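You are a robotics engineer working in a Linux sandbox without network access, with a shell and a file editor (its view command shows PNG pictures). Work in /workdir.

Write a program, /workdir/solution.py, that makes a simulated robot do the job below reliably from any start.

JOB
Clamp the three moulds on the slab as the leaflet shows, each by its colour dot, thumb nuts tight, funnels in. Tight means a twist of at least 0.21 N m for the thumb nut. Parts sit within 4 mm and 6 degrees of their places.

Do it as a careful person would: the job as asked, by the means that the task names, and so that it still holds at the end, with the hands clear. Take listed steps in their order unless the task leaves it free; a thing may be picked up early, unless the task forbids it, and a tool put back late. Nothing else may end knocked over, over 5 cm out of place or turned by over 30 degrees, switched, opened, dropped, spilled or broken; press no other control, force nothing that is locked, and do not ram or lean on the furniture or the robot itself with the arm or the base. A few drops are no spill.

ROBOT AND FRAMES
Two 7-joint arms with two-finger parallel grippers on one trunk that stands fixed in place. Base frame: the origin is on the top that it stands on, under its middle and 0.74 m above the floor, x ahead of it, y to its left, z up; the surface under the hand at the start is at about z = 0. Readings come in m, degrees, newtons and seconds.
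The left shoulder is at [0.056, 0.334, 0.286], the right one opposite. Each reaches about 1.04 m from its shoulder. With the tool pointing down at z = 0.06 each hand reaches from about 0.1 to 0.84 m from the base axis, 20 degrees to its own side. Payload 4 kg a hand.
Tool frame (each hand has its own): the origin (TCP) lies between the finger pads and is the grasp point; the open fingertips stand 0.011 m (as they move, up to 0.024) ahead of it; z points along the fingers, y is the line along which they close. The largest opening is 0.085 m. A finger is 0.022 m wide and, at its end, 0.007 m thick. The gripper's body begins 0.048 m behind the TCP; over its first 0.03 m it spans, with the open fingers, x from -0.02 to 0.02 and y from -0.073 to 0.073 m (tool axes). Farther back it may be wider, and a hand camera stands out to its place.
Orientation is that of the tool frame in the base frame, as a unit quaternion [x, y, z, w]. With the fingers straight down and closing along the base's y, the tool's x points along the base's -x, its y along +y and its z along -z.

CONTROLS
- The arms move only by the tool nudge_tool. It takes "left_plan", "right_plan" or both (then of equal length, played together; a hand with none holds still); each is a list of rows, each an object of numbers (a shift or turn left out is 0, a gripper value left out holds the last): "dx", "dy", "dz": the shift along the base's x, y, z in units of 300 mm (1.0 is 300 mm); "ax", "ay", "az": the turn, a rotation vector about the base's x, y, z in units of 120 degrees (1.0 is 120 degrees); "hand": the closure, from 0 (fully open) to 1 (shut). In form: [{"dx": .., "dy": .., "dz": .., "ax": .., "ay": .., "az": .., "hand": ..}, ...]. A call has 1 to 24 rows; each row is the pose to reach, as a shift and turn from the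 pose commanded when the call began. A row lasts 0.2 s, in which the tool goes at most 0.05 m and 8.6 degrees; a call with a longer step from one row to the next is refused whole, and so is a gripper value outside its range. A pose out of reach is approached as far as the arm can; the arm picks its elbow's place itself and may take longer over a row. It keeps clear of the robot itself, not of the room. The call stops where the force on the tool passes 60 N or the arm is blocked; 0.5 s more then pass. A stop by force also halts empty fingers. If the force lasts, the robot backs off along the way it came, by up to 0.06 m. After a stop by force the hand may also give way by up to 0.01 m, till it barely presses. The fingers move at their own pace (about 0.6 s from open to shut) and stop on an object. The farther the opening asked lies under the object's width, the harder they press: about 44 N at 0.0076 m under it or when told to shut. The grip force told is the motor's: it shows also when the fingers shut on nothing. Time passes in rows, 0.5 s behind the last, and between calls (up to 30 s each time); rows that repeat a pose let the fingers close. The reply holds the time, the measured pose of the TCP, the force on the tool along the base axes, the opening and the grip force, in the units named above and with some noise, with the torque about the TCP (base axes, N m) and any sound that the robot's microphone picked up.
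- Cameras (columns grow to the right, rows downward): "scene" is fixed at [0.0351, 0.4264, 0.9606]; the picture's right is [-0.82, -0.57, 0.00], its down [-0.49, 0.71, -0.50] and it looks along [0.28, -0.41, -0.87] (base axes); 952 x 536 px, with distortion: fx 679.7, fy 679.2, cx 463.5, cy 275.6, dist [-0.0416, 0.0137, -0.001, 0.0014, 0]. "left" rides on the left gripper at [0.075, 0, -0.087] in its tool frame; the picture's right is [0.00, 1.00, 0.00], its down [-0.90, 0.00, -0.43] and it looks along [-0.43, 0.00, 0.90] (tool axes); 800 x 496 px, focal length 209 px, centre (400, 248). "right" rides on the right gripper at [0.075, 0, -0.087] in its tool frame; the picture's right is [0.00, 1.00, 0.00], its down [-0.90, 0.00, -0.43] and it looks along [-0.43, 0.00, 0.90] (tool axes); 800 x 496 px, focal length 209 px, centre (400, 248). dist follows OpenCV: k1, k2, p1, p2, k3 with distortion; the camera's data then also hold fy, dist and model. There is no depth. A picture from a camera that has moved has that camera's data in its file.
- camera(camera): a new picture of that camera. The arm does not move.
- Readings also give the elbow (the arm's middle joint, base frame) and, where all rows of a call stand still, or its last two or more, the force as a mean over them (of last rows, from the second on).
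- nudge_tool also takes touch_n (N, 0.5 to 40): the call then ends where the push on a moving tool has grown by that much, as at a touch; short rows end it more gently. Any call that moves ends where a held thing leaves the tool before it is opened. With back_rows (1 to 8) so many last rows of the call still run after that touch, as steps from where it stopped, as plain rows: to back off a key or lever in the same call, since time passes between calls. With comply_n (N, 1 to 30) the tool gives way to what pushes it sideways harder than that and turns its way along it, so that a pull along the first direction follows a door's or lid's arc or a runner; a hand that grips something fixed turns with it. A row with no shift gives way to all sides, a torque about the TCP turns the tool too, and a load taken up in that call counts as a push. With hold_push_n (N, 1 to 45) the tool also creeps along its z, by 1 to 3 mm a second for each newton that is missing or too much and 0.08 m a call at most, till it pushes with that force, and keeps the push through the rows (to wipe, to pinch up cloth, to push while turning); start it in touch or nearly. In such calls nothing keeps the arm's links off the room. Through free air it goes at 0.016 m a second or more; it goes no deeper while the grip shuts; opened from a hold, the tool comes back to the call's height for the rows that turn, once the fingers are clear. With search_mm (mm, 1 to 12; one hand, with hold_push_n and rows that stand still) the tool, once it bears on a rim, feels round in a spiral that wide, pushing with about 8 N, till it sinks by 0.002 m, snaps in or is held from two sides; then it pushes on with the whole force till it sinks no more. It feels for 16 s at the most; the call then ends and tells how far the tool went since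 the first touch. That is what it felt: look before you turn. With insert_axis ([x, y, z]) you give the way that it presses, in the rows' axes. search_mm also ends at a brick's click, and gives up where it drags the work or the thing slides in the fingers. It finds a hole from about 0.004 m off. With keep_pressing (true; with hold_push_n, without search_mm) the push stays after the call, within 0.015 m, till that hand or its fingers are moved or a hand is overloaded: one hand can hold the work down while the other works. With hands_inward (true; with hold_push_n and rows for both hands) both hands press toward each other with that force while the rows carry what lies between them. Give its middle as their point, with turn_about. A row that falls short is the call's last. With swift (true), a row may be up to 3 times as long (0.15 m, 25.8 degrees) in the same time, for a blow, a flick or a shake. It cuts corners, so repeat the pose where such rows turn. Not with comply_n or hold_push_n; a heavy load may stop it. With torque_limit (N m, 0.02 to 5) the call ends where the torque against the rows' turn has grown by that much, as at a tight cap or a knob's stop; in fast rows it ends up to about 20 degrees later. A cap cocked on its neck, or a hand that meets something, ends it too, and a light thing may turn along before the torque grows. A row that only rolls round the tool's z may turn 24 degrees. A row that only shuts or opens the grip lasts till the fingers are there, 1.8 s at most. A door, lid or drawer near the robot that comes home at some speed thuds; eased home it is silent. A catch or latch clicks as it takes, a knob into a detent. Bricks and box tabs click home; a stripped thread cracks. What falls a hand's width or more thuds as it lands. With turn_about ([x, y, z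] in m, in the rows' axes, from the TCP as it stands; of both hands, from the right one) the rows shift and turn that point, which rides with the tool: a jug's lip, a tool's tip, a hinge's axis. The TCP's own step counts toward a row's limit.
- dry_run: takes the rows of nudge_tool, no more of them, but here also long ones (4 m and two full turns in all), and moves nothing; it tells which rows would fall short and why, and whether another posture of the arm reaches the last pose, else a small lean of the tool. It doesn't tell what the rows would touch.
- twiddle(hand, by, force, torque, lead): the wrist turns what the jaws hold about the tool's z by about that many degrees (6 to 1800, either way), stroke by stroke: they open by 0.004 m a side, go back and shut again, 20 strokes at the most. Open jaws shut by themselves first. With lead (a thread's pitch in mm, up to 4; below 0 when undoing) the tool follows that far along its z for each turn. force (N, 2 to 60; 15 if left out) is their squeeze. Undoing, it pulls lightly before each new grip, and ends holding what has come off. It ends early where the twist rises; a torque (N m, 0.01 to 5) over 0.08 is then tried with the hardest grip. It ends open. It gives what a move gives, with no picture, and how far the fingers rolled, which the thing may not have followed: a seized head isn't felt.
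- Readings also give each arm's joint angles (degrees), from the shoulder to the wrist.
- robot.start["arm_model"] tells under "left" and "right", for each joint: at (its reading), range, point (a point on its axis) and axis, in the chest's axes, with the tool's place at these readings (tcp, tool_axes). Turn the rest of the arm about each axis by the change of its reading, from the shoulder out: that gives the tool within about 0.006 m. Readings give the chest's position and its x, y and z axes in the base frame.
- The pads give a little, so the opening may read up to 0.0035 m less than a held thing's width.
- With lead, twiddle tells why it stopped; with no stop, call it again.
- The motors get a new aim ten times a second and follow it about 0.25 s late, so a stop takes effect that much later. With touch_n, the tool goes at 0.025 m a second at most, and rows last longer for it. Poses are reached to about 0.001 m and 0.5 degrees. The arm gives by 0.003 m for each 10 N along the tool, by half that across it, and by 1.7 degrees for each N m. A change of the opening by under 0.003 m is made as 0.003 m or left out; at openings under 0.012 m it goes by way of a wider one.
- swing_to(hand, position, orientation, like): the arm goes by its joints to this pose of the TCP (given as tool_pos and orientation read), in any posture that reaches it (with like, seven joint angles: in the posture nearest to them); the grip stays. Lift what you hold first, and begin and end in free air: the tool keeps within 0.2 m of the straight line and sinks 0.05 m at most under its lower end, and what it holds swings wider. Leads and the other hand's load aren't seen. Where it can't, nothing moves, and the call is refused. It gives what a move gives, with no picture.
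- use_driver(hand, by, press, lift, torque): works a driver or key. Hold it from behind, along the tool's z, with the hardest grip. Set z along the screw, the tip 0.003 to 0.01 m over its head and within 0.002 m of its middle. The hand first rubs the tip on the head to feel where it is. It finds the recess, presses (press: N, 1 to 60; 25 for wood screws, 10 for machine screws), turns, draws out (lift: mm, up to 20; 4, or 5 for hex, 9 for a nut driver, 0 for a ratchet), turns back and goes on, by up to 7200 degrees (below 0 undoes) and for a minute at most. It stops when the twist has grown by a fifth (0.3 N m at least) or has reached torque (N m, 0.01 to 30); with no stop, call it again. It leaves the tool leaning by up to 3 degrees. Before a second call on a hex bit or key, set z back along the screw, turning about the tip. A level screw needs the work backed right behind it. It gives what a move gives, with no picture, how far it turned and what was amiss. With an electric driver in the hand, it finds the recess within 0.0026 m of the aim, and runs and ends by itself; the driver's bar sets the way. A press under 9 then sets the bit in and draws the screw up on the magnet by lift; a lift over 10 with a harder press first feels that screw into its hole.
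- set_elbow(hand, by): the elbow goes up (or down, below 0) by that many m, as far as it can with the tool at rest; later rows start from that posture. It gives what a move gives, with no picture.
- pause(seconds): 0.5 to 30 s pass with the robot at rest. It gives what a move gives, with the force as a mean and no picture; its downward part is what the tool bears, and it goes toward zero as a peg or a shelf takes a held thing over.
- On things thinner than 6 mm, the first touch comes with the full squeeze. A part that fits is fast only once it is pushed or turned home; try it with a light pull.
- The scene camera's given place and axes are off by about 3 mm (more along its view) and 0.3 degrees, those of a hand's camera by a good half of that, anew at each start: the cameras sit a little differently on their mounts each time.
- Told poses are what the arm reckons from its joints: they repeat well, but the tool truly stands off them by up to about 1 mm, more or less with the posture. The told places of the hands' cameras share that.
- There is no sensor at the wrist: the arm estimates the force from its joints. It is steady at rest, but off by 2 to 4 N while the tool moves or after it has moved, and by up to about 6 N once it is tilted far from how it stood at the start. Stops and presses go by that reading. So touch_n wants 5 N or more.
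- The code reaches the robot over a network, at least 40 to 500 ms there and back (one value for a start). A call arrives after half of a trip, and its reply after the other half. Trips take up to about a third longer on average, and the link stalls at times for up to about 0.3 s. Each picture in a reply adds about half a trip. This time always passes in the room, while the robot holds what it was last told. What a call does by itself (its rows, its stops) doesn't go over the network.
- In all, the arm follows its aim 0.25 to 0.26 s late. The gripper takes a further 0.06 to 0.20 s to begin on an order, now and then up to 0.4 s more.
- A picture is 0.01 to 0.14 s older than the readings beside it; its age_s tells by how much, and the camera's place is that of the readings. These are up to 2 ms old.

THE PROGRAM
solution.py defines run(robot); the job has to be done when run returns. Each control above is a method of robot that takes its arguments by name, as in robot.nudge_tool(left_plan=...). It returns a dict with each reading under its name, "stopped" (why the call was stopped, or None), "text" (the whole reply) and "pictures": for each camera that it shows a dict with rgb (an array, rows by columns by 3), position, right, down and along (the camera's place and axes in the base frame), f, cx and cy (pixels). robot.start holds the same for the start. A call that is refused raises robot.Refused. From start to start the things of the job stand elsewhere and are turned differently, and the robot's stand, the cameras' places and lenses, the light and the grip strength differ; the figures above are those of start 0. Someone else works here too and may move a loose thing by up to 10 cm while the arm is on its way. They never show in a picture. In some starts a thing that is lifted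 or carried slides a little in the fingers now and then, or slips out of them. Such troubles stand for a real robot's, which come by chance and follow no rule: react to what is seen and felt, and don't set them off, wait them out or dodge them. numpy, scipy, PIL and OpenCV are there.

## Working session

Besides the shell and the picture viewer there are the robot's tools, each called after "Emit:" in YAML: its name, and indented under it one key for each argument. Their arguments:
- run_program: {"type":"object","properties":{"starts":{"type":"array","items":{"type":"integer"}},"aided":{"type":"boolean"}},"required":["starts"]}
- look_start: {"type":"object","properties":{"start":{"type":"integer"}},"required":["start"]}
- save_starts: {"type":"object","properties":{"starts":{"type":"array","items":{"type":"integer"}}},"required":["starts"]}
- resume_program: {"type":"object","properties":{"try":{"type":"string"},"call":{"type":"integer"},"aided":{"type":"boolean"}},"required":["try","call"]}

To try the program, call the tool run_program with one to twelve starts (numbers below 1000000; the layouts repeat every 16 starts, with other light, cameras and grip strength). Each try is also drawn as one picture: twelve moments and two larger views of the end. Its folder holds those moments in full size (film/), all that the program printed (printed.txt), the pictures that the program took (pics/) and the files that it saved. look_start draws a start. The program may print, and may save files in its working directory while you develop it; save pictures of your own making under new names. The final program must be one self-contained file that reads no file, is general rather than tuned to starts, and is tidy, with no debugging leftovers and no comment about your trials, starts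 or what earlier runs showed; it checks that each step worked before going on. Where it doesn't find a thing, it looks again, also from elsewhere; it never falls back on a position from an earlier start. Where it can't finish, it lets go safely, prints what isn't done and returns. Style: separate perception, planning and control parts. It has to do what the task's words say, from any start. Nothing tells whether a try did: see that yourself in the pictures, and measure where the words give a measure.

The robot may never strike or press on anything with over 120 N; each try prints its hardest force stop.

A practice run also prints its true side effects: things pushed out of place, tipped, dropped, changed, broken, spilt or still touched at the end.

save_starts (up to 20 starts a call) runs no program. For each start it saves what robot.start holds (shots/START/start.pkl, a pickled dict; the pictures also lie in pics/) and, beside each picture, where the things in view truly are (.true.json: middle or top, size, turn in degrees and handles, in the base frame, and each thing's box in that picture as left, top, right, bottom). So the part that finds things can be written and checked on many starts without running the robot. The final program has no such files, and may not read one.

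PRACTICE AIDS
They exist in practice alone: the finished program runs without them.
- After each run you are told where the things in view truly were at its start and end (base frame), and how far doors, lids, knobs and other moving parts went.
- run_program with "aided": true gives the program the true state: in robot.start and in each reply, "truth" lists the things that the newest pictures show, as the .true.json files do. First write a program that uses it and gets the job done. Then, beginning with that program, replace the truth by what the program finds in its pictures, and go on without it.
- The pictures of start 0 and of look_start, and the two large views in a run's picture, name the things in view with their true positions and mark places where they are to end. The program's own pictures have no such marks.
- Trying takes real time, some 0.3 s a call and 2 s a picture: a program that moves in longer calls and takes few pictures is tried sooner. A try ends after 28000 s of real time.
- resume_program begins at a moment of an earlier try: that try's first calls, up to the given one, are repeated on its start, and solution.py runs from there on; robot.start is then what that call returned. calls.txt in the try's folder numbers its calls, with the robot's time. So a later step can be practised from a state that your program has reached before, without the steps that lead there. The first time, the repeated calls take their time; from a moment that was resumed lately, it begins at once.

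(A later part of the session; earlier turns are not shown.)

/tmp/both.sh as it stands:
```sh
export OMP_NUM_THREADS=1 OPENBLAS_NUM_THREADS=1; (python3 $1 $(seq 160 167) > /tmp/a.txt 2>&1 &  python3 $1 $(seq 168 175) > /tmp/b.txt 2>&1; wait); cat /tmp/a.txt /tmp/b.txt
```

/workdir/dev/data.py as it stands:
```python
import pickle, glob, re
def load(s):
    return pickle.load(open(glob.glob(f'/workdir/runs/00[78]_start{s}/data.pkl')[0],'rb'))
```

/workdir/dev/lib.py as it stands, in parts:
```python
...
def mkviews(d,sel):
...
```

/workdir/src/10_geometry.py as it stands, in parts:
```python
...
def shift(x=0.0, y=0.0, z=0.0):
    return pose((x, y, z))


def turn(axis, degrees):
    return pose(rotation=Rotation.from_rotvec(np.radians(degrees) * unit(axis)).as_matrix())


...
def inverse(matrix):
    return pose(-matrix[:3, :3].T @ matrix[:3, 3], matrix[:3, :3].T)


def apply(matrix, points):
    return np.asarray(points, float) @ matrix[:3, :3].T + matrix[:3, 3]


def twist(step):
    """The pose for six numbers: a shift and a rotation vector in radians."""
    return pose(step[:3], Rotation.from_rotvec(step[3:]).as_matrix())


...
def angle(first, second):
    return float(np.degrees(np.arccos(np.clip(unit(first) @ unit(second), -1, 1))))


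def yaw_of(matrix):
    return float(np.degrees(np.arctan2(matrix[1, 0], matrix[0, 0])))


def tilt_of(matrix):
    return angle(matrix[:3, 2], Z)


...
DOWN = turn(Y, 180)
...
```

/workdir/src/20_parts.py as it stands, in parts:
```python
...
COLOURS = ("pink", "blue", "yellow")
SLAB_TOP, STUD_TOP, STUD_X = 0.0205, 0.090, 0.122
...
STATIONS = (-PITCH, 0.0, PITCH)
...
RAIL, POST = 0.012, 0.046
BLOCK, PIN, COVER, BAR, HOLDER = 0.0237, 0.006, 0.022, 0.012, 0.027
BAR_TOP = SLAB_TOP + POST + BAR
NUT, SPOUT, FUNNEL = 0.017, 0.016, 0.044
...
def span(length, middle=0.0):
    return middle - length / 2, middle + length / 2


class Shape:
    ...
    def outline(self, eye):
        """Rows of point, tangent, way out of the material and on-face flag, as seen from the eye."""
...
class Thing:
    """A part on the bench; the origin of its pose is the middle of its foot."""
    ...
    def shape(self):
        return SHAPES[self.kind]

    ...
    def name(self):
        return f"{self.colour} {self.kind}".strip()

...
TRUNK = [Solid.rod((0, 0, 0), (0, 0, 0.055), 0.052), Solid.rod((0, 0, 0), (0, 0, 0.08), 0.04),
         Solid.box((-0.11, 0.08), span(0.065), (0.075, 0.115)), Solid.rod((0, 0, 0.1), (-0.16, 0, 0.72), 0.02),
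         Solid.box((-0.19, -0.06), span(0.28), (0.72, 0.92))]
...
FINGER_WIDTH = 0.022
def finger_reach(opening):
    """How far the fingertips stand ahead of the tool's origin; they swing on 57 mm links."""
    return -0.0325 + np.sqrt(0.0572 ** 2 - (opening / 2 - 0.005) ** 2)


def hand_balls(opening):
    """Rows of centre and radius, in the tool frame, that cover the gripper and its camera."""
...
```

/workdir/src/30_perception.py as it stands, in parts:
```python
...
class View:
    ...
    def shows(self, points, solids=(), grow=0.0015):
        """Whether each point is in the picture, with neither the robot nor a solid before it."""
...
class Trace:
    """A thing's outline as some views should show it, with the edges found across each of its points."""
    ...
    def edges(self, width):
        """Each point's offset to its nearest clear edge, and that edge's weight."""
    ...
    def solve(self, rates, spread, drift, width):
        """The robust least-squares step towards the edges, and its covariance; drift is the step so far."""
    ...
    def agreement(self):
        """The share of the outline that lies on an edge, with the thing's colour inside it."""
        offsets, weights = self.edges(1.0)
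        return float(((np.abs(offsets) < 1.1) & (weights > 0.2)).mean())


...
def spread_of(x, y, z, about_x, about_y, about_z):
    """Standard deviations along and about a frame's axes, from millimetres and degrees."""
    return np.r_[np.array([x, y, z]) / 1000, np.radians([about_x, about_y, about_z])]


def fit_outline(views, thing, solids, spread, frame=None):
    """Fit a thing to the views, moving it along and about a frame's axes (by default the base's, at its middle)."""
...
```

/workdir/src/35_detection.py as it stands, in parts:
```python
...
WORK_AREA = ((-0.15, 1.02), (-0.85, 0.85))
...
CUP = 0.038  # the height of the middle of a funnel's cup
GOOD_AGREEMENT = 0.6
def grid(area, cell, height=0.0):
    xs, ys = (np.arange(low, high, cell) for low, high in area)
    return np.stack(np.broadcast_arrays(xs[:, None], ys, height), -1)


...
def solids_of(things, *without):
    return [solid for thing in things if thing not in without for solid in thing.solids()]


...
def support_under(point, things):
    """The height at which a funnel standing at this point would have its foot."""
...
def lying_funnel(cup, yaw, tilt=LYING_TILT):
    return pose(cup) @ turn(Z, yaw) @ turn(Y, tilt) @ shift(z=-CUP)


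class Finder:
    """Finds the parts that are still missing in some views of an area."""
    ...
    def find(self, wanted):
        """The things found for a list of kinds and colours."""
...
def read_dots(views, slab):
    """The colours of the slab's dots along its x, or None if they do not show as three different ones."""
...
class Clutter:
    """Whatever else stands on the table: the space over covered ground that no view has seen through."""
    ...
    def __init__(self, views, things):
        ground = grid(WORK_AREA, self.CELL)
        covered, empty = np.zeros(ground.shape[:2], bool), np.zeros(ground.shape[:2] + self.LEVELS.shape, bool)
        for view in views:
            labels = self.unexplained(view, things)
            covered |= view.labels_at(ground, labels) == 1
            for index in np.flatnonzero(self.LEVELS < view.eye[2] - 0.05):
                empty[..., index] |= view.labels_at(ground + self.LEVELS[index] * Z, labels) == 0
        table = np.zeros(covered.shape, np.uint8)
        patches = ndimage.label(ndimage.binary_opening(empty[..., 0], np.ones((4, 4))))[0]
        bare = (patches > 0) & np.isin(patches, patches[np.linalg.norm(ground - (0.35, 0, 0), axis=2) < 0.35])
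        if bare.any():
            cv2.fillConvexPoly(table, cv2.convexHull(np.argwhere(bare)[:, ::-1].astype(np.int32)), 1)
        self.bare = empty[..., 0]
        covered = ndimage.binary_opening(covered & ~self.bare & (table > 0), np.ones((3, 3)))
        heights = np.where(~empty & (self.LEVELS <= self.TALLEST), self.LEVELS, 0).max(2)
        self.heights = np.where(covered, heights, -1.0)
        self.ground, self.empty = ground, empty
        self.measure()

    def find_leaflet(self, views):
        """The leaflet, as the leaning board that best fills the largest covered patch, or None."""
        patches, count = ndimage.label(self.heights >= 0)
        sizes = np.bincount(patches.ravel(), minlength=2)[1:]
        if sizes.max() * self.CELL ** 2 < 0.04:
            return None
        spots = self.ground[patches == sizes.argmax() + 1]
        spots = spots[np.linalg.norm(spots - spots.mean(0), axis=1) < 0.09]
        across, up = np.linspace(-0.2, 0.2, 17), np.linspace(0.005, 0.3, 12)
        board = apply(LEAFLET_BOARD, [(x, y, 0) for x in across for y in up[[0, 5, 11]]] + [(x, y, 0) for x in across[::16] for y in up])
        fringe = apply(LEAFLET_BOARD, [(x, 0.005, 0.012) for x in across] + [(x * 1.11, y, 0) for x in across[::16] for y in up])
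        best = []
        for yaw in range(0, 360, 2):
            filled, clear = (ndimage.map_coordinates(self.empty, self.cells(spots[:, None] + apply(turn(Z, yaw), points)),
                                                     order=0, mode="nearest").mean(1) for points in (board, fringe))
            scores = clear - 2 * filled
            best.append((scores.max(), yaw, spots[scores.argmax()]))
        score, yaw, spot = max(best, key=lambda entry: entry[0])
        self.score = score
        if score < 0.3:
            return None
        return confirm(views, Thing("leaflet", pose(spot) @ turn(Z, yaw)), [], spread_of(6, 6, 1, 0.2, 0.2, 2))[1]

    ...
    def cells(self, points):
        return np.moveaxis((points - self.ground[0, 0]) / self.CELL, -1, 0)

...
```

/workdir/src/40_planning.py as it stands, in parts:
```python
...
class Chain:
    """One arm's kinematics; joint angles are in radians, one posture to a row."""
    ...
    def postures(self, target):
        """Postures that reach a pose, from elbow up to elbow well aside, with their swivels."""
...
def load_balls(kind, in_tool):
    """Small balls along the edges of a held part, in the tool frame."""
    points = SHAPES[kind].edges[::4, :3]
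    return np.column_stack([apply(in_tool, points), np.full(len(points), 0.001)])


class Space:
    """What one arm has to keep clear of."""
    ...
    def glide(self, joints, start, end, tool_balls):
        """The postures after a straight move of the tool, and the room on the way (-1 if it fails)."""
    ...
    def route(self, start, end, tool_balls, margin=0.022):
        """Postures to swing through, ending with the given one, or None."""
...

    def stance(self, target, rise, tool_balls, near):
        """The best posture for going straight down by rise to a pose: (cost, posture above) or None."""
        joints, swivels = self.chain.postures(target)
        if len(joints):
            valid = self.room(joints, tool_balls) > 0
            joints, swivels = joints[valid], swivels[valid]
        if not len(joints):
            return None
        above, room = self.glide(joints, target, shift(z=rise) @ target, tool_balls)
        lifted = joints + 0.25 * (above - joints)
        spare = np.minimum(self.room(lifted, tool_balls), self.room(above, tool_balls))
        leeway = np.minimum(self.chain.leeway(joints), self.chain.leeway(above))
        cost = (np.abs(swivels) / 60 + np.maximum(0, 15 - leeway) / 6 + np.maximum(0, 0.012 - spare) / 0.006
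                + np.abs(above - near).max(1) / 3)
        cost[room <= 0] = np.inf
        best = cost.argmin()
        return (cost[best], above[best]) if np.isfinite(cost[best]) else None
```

View /tmp/sheet.png

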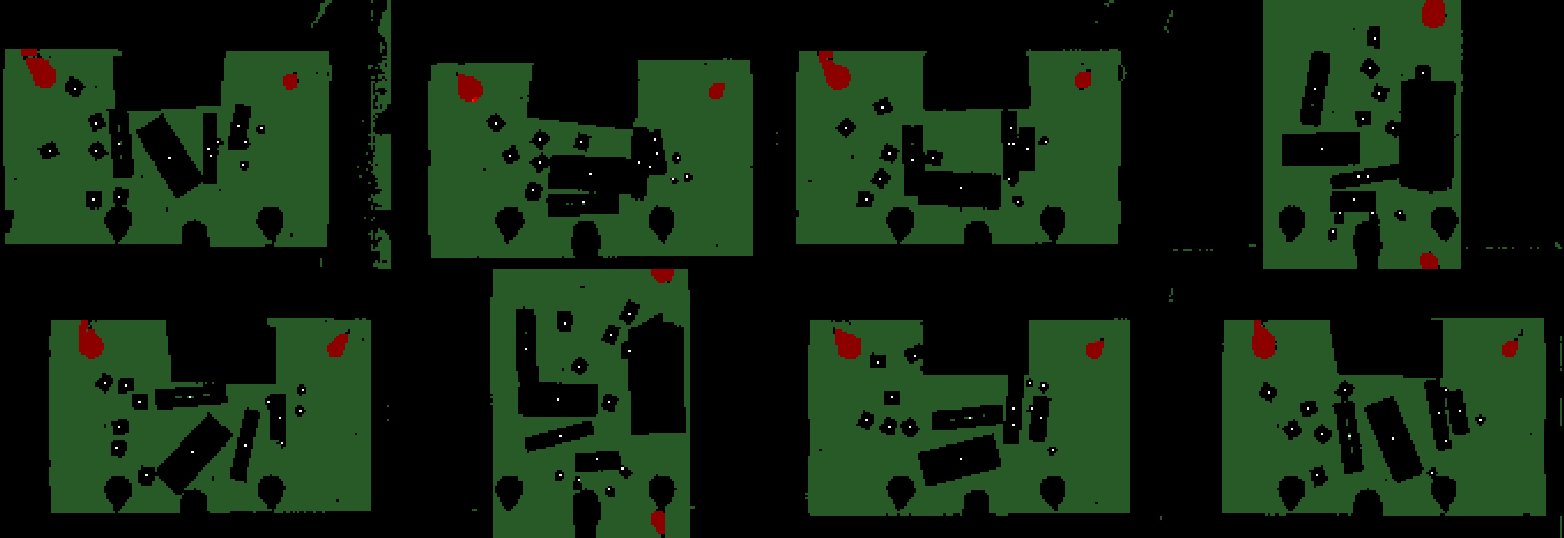

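```bash
cd /workdir; python3 - <<'E'
s=open('src/35_detection.py').read()
s=s.replace("        self.score = score\n","").replace("self.ground, self.empty = ground, empty","self.ground, self.empty, self.table = ground, empty, table > 0")
s=s.replace("        self.bare = empty[..., 0]\n","").replace("covered & ~self.bare &","covered & ~empty[..., 0] &")
s=s.rstrip()+'''

    def is_over_table(self, points):
        return ndimage.map_coordinates(self.table, self.cells(points)[:2], order=0).all()

    def forget(self, thing):
        """Take out what has turned out to be a part."""
        points = self.ground + thing.middle[2] * Z
        part = np.min([solid.gap(points) for solid in thing.solids()], 0) < 0.03
        if (self.heights[part] >= 0).any():
            self.heights[part] = -1.0
            self.measure()


'''
open('src/35_detection.py','w').write(s)
s=open('src/40_planning.py').read()
a=s.index('    def stance(self')
s=s[:a]+'''    def stances(self, target, rise, tool_balls):
        """The postures from which the tool can go straight down by rise to a pose, with their costs."""
        joints, swivels = self.chain.postures(target)
        if len(joints):
            valid = self.room(joints, tool_balls) > 0
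            joints, swivels = joints[valid], swivels[valid]
        if not len(joints):
            return joints, np.zeros(0)
        above, room = self.glide(joints, target, shift(z=rise) @ target, tool_balls)
        lifted = joints + 0.25 * (above - joints)
        spare = np.minimum(self.room(lifted, tool_balls), self.room(above, tool_balls))
        leeway = np.minimum(self.chain.leeway(joints), self.chain.leeway(above))
        costs = np.abs(swivels) / 60 + np.maximum(0, 15 - leeway) / 6 + np.maximum(0, 0.012 - spare) / 0.006
        return above[room > 0], costs[room > 0]


'''
open('src/40_planning.py','w').write(s)
E
cat > src/38_bench.py <<'E'
# ============================================================================
# Perception: keeping track of the parts
# ============================================================================

PARTS = ([(kind, "") for kind in ("slab", "frame", "bar", "holder", "nut", "nut", "funnel", "funnel", "funnel")]
         + [(kind, colour) for kind in ("block", "cover") for colour in COLOURS])


def is_lying(thing):
    return tilt_of(thing.pose) > 30


def levelled(thing, place):
    """A fitted pose without the lean that a part at rest cannot have."""
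    if thing.kind == "funnel" and tilt_of(place) > 30:
        axis = place[:3, 2]
        return lying_funnel(apply(place, CUP * Z), np.degrees(np.arctan2(axis[1], axis[0])), tilt_of(place))
    middle = thing.shape.size[2] / 2 * Z
    return pose(apply(place, middle) - middle) @ turn(Z, yaw_of(place))


class Bench:
    """Where the parts are, as last seen."""

    def __init__(self):
        self.things, self.clutter, self.dots = [], None, None

    def all(self, kind, colour=""):
        return [thing for thing in self.things if (thing.kind, thing.colour) == (kind, colour)]

    def one(self, kind, colour=""):
        return next(iter(self.all(kind, colour)), None)

    def missing(self):
        wanted = list(PARTS)
        for thing in self.things:
            if (thing.kind, thing.colour) in wanted:
                wanted.remove((thing.kind, thing.colour))
        return wanted

    def near(self, place, reach, *without):
        """The solids of the things within reach of a point."""
        return solids_of([thing for thing in self.things if np.linalg.norm(thing.middle - place)
                          < reach + thing.shape.size[0] / 2], *without)

    def find_missing(self, views, area=WORK_AREA, held=()):
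        found = Finder(views, area, self.things).find(self.missing())
        for thing in found:
            thing.pose = self.at_rest(thing, thing.pose)
            if self.clutter:
                self.clutter.forget(thing)
        self.things += found
        if self.one("slab") and not self.dots:
            self.dots = read_dots(views, self.one("slab"))

    def map_clutter(self, views):
        self.things = [thing for thing in self.things if thing.kind != "leaflet"]
        self.things += filter(None, [Clutter(views, self.things).find_leaflet(views)])
        self.clutter = Clutter(views, self.things)

    def at_rest(self, thing, place):
        """A fitted pose, levelled and set on what bears it."""
        place = levelled(thing, place)
        if tilt_of(place) < 1:
            height = support_under(place[:3, 3], self.things) if thing.kind == "funnel" else 0.0
            if abs(place[2, 3] - height) < 0.005:
                place[2, 3] = height
        return place

    def measure(self, view, thing, spread, extra=()):
        solids = self.near((view.eye + thing.middle) / 2, 0.2, thing) + list(extra)
        return fit_outline([view], thing, solids, spread)

    def check_loose(self, view, thing, trusted):
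        """Fit a loose part anew; returns whether it is there, or None if too little of it shows."""
        if thing.kind == "funnel":
            spread = spread_of(4, 4, 4, 6, 6, 10) if is_lying(thing) else spread_of(4, 4, 1, 0.2, 0.2, 0.2)
        else:
            spread = spread_of(4, 4, 0.7, 0.2, 0.2, 2 if thing.shape.size[0] > 0.1 else 6)
        fit = self.measure(view, thing, spread)
        if fit.points < 0.6 * len(thing.shape.outline(apply(inverse(thing.pose), view.eye))) and not (trusted and fit.points > 30):
            return None
        if fit.agreement < GOOD_AGREEMENT - 0.1:
            return False
        if trusted or (fit.agreement > 0.8 and fit.errors[:2].max() < 0.001):
            thing.pose = self.at_rest(thing, fit.pose)
        return True

    def review(self, view, focus):
        """Check the loose parts about one of them, and look for any that has gone; returns whether that one showed."""
        around = [thing for thing in self.things if not thing.fitted and thing.kind not in ("leaflet", "slab")
                  and np.linalg.norm(thing.middle - focus.middle) < 0.15 + thing.shape.size[0] / 2]
        there = {thing: self.check_loose(view, thing, thing is focus) for thing in sorted(around, key=lambda t: -t.shape.size[0])}
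        self.things = [thing for thing in self.things if there.get(thing) is not False]
        if self.missing():
            self.find_missing([view], [span(0.5, middle) for middle in focus.middle[:2]])
        return bool(there[focus])

    def track_slab(self, view, extra=()):
        """Fit the slab anew and move everything on it along; returns whether it showed."""
        slab = self.one("slab")
        fit = self.measure(view, slab, spread_of(2.5, 2.5, 0.5, 0.08, 0.08, 0.8), extra)
        if fit.points < 40 or fit.agreement < GOOD_AGREEMENT:
            return False
        motion = fit.pose @ inverse(slab.pose)
        for thing in [slab] + [thing for thing in self.things if thing.fitted]:
            thing.pose = motion @ thing.pose
        return True


def estimate_mount(views, slab, solids):
    """How a hand's camera is off its told place, from views of the slab with the hand turned differently."""
    places = [view.place for view in views]
    trial, spread = Thing("slab", slab.pose), np.r_[spread_of(9, 9, 0.01, 0.03, 0.03, 3), spread_of(2, 2, 2, 0.3, 0.3, 0.3)]
    fits = [fit_outline([view], slab, solids, spread_of(5, 5, 2.5, 0.3, 0.3, 1.5)) for view in views]
    drift = np.zeros(12)
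    for width in (None, 1.5, 1.0, 0.7, 0.6):
        if width is None:
            trace = [Trace([view], Thing("slab", fit.pose), solids, 3) for view, fit in zip(views, fits)]
            rates = np.vstack([np.hstack([part.rates(slab.pose), -part.rates(view.place)]) for part, view in zip(trace, views)])
            offsets = np.concatenate([(part.slopes * (part.points - apply(slab.pose @ inverse(fit.pose), part.points))).sum(1)
                                      for part, fit in zip(trace, fits)])
            drift += np.linalg.solve(rates.T @ rates + np.diag(0.16 / spread ** 2), rates.T @ offsets)
        else:
            trace = Trace(views, trial, solids, 4)
            of_camera = np.array([trace.rates(view.place) for view in views])[trace.view_index, np.arange(len(trace.points))]
            drift += trace.solve(np.hstack([trace.rates(slab.pose), -of_camera]), spread, drift, width)[0]
        trial.pose = slab.pose @ twist(drift[:6])
        for view, place in zip(views, places):
            view.place = place @ twist(drift[6:])
    return (twist(drift[6:]), trial.pose) if trace.agreement() > GOOD_AGREEMENT else None


E
cat > src/45_transfers.py <<'E'
@dataclass(eq=False)
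class Grasp:
    tool: np.ndarray  # the tool's pose in the part's frame
    width: float
    cost: float


@dataclass
class Seat:
    """Where a part goes: poses on an anchor (or on the table), and how deep it slides in."""

    anchor: Thing | None
    places: list
    depth: float = 0.0

    def pose(self, place):
        return self.anchor.pose @ place if self.anchor else place


@dataclass(eq=False)
class Stance:
    """An arm's posture straight above a pose of the tool, and the opening that fits there."""

    joints: np.ndarray
    tool: np.ndarray
    rise: float
    opening: float
    cost: float


@dataclass
class Transfer:
    side: str
    grasp: Grasp
    pick: Stance
    put: Stance
    seat: Seat
    place: np.ndarray
    cost: float


def turns_of(place, count):
    return [place @ turn(Z, yaw) for yaw in np.arange(count) * 360 / count]


def grasps_of(thing):
    """The ways to take a part: across its sides, with the hand leaning about the closing line."""
    length, width = thing.shape.size[:2]
    pitches, offsets, closings = (0, 15, -15, 30, -30, 45, -45, 58, -58), (0,), [(0, width), (180, width)]
    floor = {"frame": 0.0025, "bar": 0.0025, "block": RAIL + 0.0025}.get(thing.kind, 0.0045)
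    if thing.kind in ("frame", "bar"):
        offsets = (0, 0.03, -0.03, 0.06, -0.06)
    elif thing.kind in ("block", "cover"):
        closings += [(90, length), (270, length)]
    elif thing.kind == "nut":
        closings = [(yaw, width) for yaw in range(0, 360, 60)]
    elif is_lying(thing):
        pitches, offsets = [sign * pitch for pitch in range(10, 120, 12) for sign in (1, -1)], (0, -0.007)
    else:
        closings = [(yaw, width) for yaw in range(0, 360, 30)]
    grasps = []
    for (yaw, across), pitch, offset in itertools.product(closings, pitches, offsets):
        tool, lean = turn(Z, yaw) @ DOWN @ turn(Y, pitch), np.radians(pitch)
        if thing.kind == "funnel":
            depth, point = 0.009, (0, 0, CUP + offset)
        else:
            depth, point = 0.005, (offset, 0, floor + 0.005 * np.cos(lean) + FINGER_WIDTH / 2 * abs(np.sin(lean)))
        tool = pose(point) @ tool @ shift(z=depth - finger_reach(across))
        cost = abs(offset) / (0.005 if thing.kind == "funnel" else 0.03) + (across != width)
        grasps.append(Grasp(tool, across, cost))
    return grasps


class Planner:
    """Chooses the arm, the grasp and the postures for moving one part; the idle arm is taken to be parked."""

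    STEEPEST = 62
    CARRY_HEIGHT = STUD_TOP + 0.025

    def __init__(self, bench, chains, parks, postures, thing):
        self.bench, self.thing, self.postures, self.known = bench, thing, postures, {}
        self.others = [other for other in bench.things if other is not thing]
        self.spaces = {side: Space(chains[side], self.others, bench.clutter, chains[other], parks[other])
                       for side, other in itertools.permutations(chains)}

    def stances(self, side, place, grasp, taking):
        """The stances for taking the part from a place or for leaving it there, the best first."""
        tool = place @ grasp.tool
        key = (side, taking, grasp.width, *np.round(tool[:3].ravel(), 4))
        if key not in self.known:
            self.known[key] = []
            lean = angle(tool[:3, 2], -Z)
            rises = (max(self.CARRY_HEIGHT - place[2, 3], 0.06), 0.045) if lean < self.STEEPEST else ()
            gaps = (0.018, 0.011, 0.006) if taking else (0.008, 0.005)
            for (lower, rise), (tighter, gap) in itertools.product(enumerate(rises), enumerate(gaps)):
                joints, costs = self.spaces[side].stances(tool, rise, hand_balls(grasp.width + gap))
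                costs += (lean / 25) ** 1.5 + lower + 0.7 * tighter
                self.known[key] = [Stance(joints[i], tool, rise, grasp.width + gap, costs[i]) for i in np.argsort(costs)[:3]]
                if len(joints):
                    break
        return self.known[key]

    def transfers(self, start, seat, holds):
        """Transfers from a pose to a seat with some of these (side, grasp), the cheapest first."""
        found = []
        for side, grasp in holds:
            floor = grasp.cost + (angle((start @ grasp.tool)[:3, 2], -Z) / 25) ** 1.5
            if floor > min([transfer.cost for transfer in found], default=np.inf):
                continue
            for pick, place in itertools.product(self.stances(side, start, grasp, True), seat.places):
                for put in self.stances(side, seat.pose(place), grasp, False):
                    travel = np.abs(pick.joints - self.postures[side]).max() / 5 + np.abs(put.joints - pick.joints).max() / 3
                    found.append(Transfer(side, grasp, pick, put, seat, place, grasp.cost + pick.cost + put.cost + travel))
        return sorted(found, key=lambda transfer: transfer.cost)

    def holds(self, thing, square=False):
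        """Pairs of side and grasp, those with the hand most upright first; square ones are along the part's axis."""
        grasps = [grasp for grasp in grasps_of(thing) if not square or angle(grasp.tool[:3, 2], -Z) < 1]
        grasps.sort(key=lambda grasp: grasp.cost + angle((thing.pose @ grasp.tool)[:3, 2], -Z) / 25)
        return [(side, grasp) for grasp in grasps for side in self.spaces]

    def routable(self, transfers):
        """The first transfer for which there are routes to the part and on to its seat."""
        for transfer in transfers[:40:2]:
            space, pick, put = self.spaces[transfer.side], transfer.pick, transfer.put
            loaded = np.vstack([hand_balls(transfer.grasp.width), load_balls(self.thing.kind, inverse(transfer.grasp.tool))])
            if (space.route(pick.joints, put.joints, loaded)
                    and space.route(self.postures[transfer.side], pick.joints, hand_balls(pick.opening))):
                return transfer
        return None

    def direct(self, seat):
        square = self.thing.kind == "nut" and seat.anchor is not None
        return self.routable(self.transfers(self.thing.pose, seat, self.holds(self.thing, square)))

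    def relay(self, seat):
        """A transfer to a free spot on the table from which the part can be taken to its seat."""
        takes = [(stances[0].cost + grasp.cost, side, grasp) for side, grasp in self.holds(self.thing)
                 if (stances := self.stances(side, self.thing.pose, grasp, True))]
        takes = [hold[1:] for hold in sorted(takes, key=lambda hold: hold[0])[:6]]
        found = []
        for spot in self.free_spots() if takes else ():
            staged = Thing(self.thing.kind, spot)
            first = self.transfers(self.thing.pose, Seat(None, [spot]), takes)
            second = first and self.transfers(spot, seat, self.holds(staged, staged.kind == "nut")[:16])
            if second:
                first[0].cost += second[0].cost
                found.append(first[0])
            if len(found) == 8:
                break
        return self.routable(sorted(found * 2, key=lambda transfer: transfer.cost))

    def free_spots(self):
        """Poses for the part on bare table, those at a handy reach and near both ends of its way first."""
        solids, slab = solids_of(self.others) + TRUNK, self.bench.one("slab")
        solids += [space.chain.column for space in self.spaces.values()]
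        rest = lying_funnel((0, 0, 0.019), 0) if is_lying(self.thing) else np.eye(4)
        spots = grid(((0.15, 0.66), (-0.55, 0.56)), 0.04).reshape(-1, 3)
        room = np.min([solid.gap(spots + 0.01 * Z) for solid in solids] + [self.bench.clutter.gap(spots)], 0)
        reach = np.min([np.abs(np.linalg.norm((spots - space.chain.shoulder)[:, :2], axis=1) - 0.4) for space in self.spaces.values()], 0)
        costs = (np.linalg.norm(spots - self.thing.middle, axis=1) + np.linalg.norm(spots - slab.middle, axis=1)
                 + 2 * reach - 3 * np.minimum(room, 0.09))
        chosen = []
        for spot in spots[np.argsort(costs)]:
            if len(chosen) < 12 and all(np.linalg.norm(spot - other) > 0.07 for other in chosen):
                for place in turns_of(pose(spot), 8):
                    points = apply(place @ rest, self.thing.shape.edges[::2, :3])
                    clearance = min([solid.gap(points).min() for solid in solids] + [self.bench.clutter.gap(points).min()])
                    if clearance > 0.025 and self.bench.clutter.is_over_table(1.3 * points - 0.3 * spot):
                        if not chosen or (chosen[-1] != spot).any():
                            chosen.append(spot)
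                        yield place @ rest


E
cat > /tmp/t7.py <<'E'
exec(open('/workdir/dev/lib.py').read())
import os
def bench_of(s):
    d=load(s); fn=f'/tmp/bench{s}.pkl'
    if os.path.exists(fn): b=pickle.load(open(fn,'rb'))
    else:
        vs=mkviews(d,lambda p:p['tag']=='survey'); b=Bench(); b.find_missing(vs); b.map_clutter(vs); pickle.dump(b,open(fn,'wb'))
    ch={k:Chain(d['model'][k],np.array(d['chest'])) for k in('left','right')}
    r=[p for p in d['shots'] if p['tag']=='survey'][-1]['read']; parks={k:np.radians(r[k+'_joint angles']) for k in ch}
    return b,ch,parks
def steps(b):
    slab=b.one('slab'); fr=b.one('frame'); bar=b.one('bar')
    yield fr,Seat(slab,turns_of(shift(z=SLAB_TOP),2),0.07)
    for c,x in zip(b.dots,STATIONS): yield b.one('block',c),Seat(slab,turns_of(shift(x,0,SLAB_TOP),2),0.012)
    for c in b.dots: yield b.one('cover',c),Seat(b.one('block',c),turns_of(shift(z=BLOCK),2),0.006)
    h=b.one('holder')
    for f in b.all('funnel'):
        if bar.solids()[0].gap(apply(f.pose,f.shape.edges[:,:3])*[1,1,0]+0.005*Z).min()<0.004:
            free=[x for x in STATIONS if all(np.linalg.norm((o.middle-apply(h.pose,(x,0,0)))[:2])>0.04 for o in b.all('funnel') if o is not f)]
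            yield f,Seat(h,[p for x in free for p in turns_of(shift(x,0,HOLDER-SPOUT),12)],0.016)
    yield bar,Seat(slab,turns_of(shift(z=SLAB_TOP+POST),2),0.024)
    for n,x in zip(b.all('nut'),(-STUD_X,STUD_X)): yield n,Seat(slab,turns_of(shift(x,0,BAR_TOP),12),0.012)
    for f,x in zip(b.all('funnel'),STATIONS): yield f,Seat(bar,turns_of(shift(x,0,BAR-SPOUT),12),0.016)
for s in map(int,sys.argv[1:]):
    b,ch,parks=bench_of(s); post=dict(parks); out=[]
    for t,seat in steps(b):
        for k in range(3):
            t0=time.time(); P=Planner(b,ch,parks,post,t); tr=P.direct(seat); rel=False
            if tr is None: tr=P.relay(seat); rel=True
            if tr is None: out.append(f'**{t.name} FAIL {t.middle[:2].round(2)}**'); t.pose=seat.pose(seat.places[0]); break
            out.append('%s%s %s c%.1f l%d/%d %.0fs'%('RELAY ' if rel else '',t.name[:1]+t.kind[:3],tr.side[0],tr.cost,angle(tr.pick.tool[:3,2],-Z)+.5,angle(tr.put.tool[:3,2],-Z)+.5,time.time()-t0))
            t.pose=tr.seat.pose(tr.place); post=dict(parks); post[tr.side]=tr.put.joints
            if not rel: break
    print(s,'; '.join(out),flush=True)
E
time bash /tmp/both.sh /tmp/t7.py
```

```text
160 ffra l c0.5 l0/0 1s; pblo l c0.5 l0/0 0s; bblo l c0.9 l0/0 1s; yblo l c0.6 l0/0 1s; pcov l c0.6 l0/0 0s; bcov r c1.9 l15/15 2s; ycov r c0.4 l0/0 0s; ffun l c3.6 l29/34 16s; ffun l c1.4 l15/15 8s; bbar l c0.5 l0/0 1s; nnut r c2.5 l0/0 1s; nnut r c0.7 l0/0 1s; ffun r c0.9 l0/0 3s; ffun r c0.5 l0/0 1s; ffun r c1.5 l15/15 6s
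161 ffra l c1.7 l15/15 1s; pblo l c3.5 l15/15 1s; bblo l c1.4 l15/15 2s; yblo l c0.6 l0/0 1s; pcov l c2.0 l15/15 1s; bcov l c1.3 l0/0 1s; ycov l c0.8 l0/0 0s; ffun l c6.9 l22/46 11s; bbar r c0.4 l0/0 0s; nnut r c0.4 l0/0 1s; nnut r c0.4 l0/0 2s; ffun r c0.4 l0/0 2s; ffun r c0.3 l0/0 2s; ffun r c0.3 l0/0 2s
162 ffra r c0.8 l0/0 1s; pblo r c0.5 l0/0 1s; bblo r c0.7 l0/0 1s; yblo l c0.7 l0/0 0s; pcov r c3.1 l15/15 3s; bcov l c0.8 l0/0 0s; ycov l c1.8 l0/0 1s; ffun r c0.4 l0/0 3s; ffun l c1.5 l15/15 9s; bbar l c0.8 l0/0 1s; nnut r c3.4 l0/0 1s; nnut r c1.4 l0/0 1s; ffun r c3.8 l31/34 9s; ffun r c0.6 l0/0 4s; ffun r c1.3 l15/15 4s
163 ffra l c0.5 l0/0 0s; pblo r c0.9 l0/0 1s; RELAY bblo r c3.7 l15/15 7s; bblo r c0.3 l0/0 0s; yblo r c3.9 l15/15 3s; pcov l c2.0 l15/15 1s; **blue cover FAIL [0.03 0.16]**; ycov l c0.9 l0/0 0s; bbar r c3.8 l30/30 2s; RELAY nnut l c2.2 l15/15 9s; nnut r c0.5 l0/0 1s; RELAY nnut l c4.1 l30/30 8s; nnut l c0.2 l0/0 1s; ffun l c3.5 l30/34 12s; ffun l c0.3 l0/0 2s; ffun l c1.4 l15/15 9s
164 ffra l c3.4 l15/15 2s; pblo l c0.4 l0/0 0s; bblo l c0.7 l0/0 0s; yblo r c4.2 l15/15 3s; pcov r c0.3 l0/0 0s; bcov l c0.6 l0/0 0s; ycov l c1.3 l0/0 0s; bbar r c1.1 l0/0 1s; nnut r c0.3 l0/0 2s; nnut l c2.0 l0/0 1s; ffun l c0.2 l0/0 2s; ffun l c0.4 l0/0 2s; ffun l c0.2 l0/0 2s
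165 ffra r c0.6 l0/0 1s; pblo r c0.8 l0/0 1s; bblo l c1.2 l0/0 1s; yblo l c0.7 l0/0 1s; pcov l c3.7 l30/30 2s; bcov r c0.7 l0/0 1s; ycov l c1.8 l0/0 1s; bbar l c0.5 l0/0 1s; nnut r c1.5 l0/0 1s; RELAY nnut l c4.0 l15/15 6s; nnut l c0.4 l0/0 1s; ffun r c1.4 l15/15 8s; ffun r c0.5 l0/0 5s; ffun l c1.4 l0/0 9s
166 ffra l c1.7 l15/15 2s; pblo l c0.7 l0/0 1s; bblo l c1.7 l15/15 1s; yblo r c2.3 l15/15 3s; pcov l c1.6 l0/0 1s; bcov l c1.4 l0/0 1s; ycov l c1.8 l15/15 1s; bbar r c0.8 l0/0 1s; nnut r c0.5 l0/0 1s; nnut r c1.0 l0/0 1s; ffun r c0.6 l0/0 8s; ffun l c1.2 l0/0 5s; ffun r c0.5 l0/0 7s
167 ffra l c0.5 l0/0 1s; pblo l c0.8 l0/0 0s; bblo l c0.8 l0/0 0s; yblo r c0.6 l0/0 1s; pcov l c2.9 l15/15 2s; bcov l c1.8 l0/0 1s; ycov l c0.6 l0/0 1s; bbar r c0.4 l0/0 1s; nnut r c0.5 l0/0 1s; nnut l c2.3 l0/0 1s; RELAY ffun l c5.4 l14/15 16s; ffun l c3.6 l33/34 12s; ffun l c0.3 l0/0 2s; ffun l c0.6 l0/0 7s
168 ffra l c0.8 l0/0 1s; pblo r c3.1 l15/15 2s; bblo l c0.8 l0/0 1s; yblo l c0.9 l0/0 0s; pcov l c0.6 l0/0 1s; bcov l c0.8 l0/0 0s; ycov l c4.6 l30/30 1s; ffun l c0.3 l0/0 5s; ffun l c0.3 l0/0 4s; bbar l c0.3 l0/0 0s; nnut r c0.5 l0/0 1s; nnut l c0.7 l0/0 2s; ffun r c0.5 l0/0 2s; ffun r c0.4 l0/0 2s; ffun r c0.3 l0/0 2s
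169 ffra r c2.6 l0/0 3s; pblo r c0.8 l0/0 1s; bblo r c0.5 l0/0 1s; yblo l c0.8 l0/0 0s; pcov r c0.6 l0/0 1s; bcov l c1.6 l15/15 3s; ycov r c1.8 l0/0 2s; bbar r c1.5 l15/15 2s; nnut r c2.3 l0/0 1s; RELAY nnut r c2.8 l15/15 8s; nnut l c0.4 l0/0 2s; **funnel FAIL [ 0.3  -0.28]**; ffun l c1.6 l15/15 7s; ffun r c0.4 l0/0 4s
170 ffra r c1.0 l0/0 1s; pblo l c1.8 l15/15 1s; bblo l c1.3 l0/0 1s; yblo r c0.7 l0/0 1s; pcov l c1.7 l15/15 1s; bcov l c3.9 l30/30 1s; ycov l c4.1 l30/30 2s; ffun l c0.2 l0/0 4s; ffun l c0.1 l0/0 3s; ffun l c0.2 l0/0 2s; bbar r c0.8 l0/0 1s; nnut r c0.6 l0/0 2s; nnut l c0.5 l0/0 1s; ffun l c0.5 l0/0 5s; ffun r c0.5 l0/0 6s; ffun r c0.5 l0/0 5s
171 ffra l c0.9 l0/0 0s; pblo r c1.5 l15/15 2s; bblo r c0.3 l0/0 0s; yblo r c3.9 l30/30 1s; pcov r c0.4 l0/0 0s; bcov r c0.3 l0/0 0s; **yellow cover FAIL [ 0.69 -0.24]**; ffun r c0.2 l0/0 3s; bbar r c0.5 l0/0 1s; RELAY nnut r c1.1 l0/0 7s; nnut l c0.7 l0/0 1s; nnut l c0.6 l0/0 1s; ffun r c4.4 l21/46 7s; ffun r c0.5 l0/0 2s; **funnel FAIL [ 0.09 -0.02]**
172 ffra r c0.5 l0/0 1s; pblo l c1.0 l0/0 0s; bblo r c1.3 l0/0 1s; yblo l c0.8 l0/0 1s; pcov l c0.8 l0/0 1s; bcov r c2.9 l15/15 2s; ycov r c1.5 l15/15 2s; bbar l c0.7 l0/0 1s; nnut r c0.7 l0/0 1s; nnut r c0.7 l0/0 1s; ffun r c0.5 l0/0 4s; ffun l c1.8 l15/15 5s; ffun r c0.6 l0/0 5s
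173 ffra l c0.9 l0/0 0s; pblo l c0.8 l0/0 1s; bblo l c0.5 l0/0 1s; **yellow block FAIL [ 0.66 -0.19]**; pcov l c5.9 l45/45 4s; **blue cover FAIL [ 0.73 -0.11]**; ycov l c2.0 l15/15 1s; bbar l c1.0 l0/0 1s; RELAY nnut l c2.0 l15/15 11s; nnut l c0.3 l0/0 2s; nnut l c0.6 l0/0 1s; ffun l c2.1 l15/15 7s; ffun l c0.4 l0/0 2s; RELAY ffun l c5.0 l3/3 12s; ffun l c3.7 l33/34 10s
174 ffra r c0.5 l0/0 1s; pblo l c2.6 l15/15 2s; bblo l c1.5 l15/15 1s; yblo r c1.0 l0/0 1s; pcov l c1.9 l15/15 1s; bcov l c1.6 l15/15 1s; ycov l c1.0 l0/0 0s; ffun l c0.3 l0/0 5s; bbar r c0.9 l0/0 1s; nnut r c0.8 l0/0 1s; nnut l c0.9 l0/0 1s; ffun l c0.6 l0/0 5s; ffun r c0.5 l0/0 6s; ffun r c0.6 l0/0 8s
175 ffra l c0.7 l0/0 1s; pblo l c1.6 l15/15 2s; bblo r c0.8 l0/0 1s; yblo l c1.9 l0/0 2s; pcov l c0.5 l0/0 1s; bcov r c4.0 l15/15 3s; ycov l c0.6 l0/0 0s; ffun r c2.2 l15/15 12s; ffun r c0.1 l0/0 5s; bbar r c0.7 l0/0 1s; nnut r c0.6 l0/0 1s; RELAY nnut l c5.6 l30/30 10s; nnut l c0.3 l0/0 1s; ffun r c1.3 l15/15 5s; ffun r c1.4 l0/0 7s; ffun r c0.5 l0/0 3s
real	6m33.247s
user	12m55.822s
sys	0m2.859s
```

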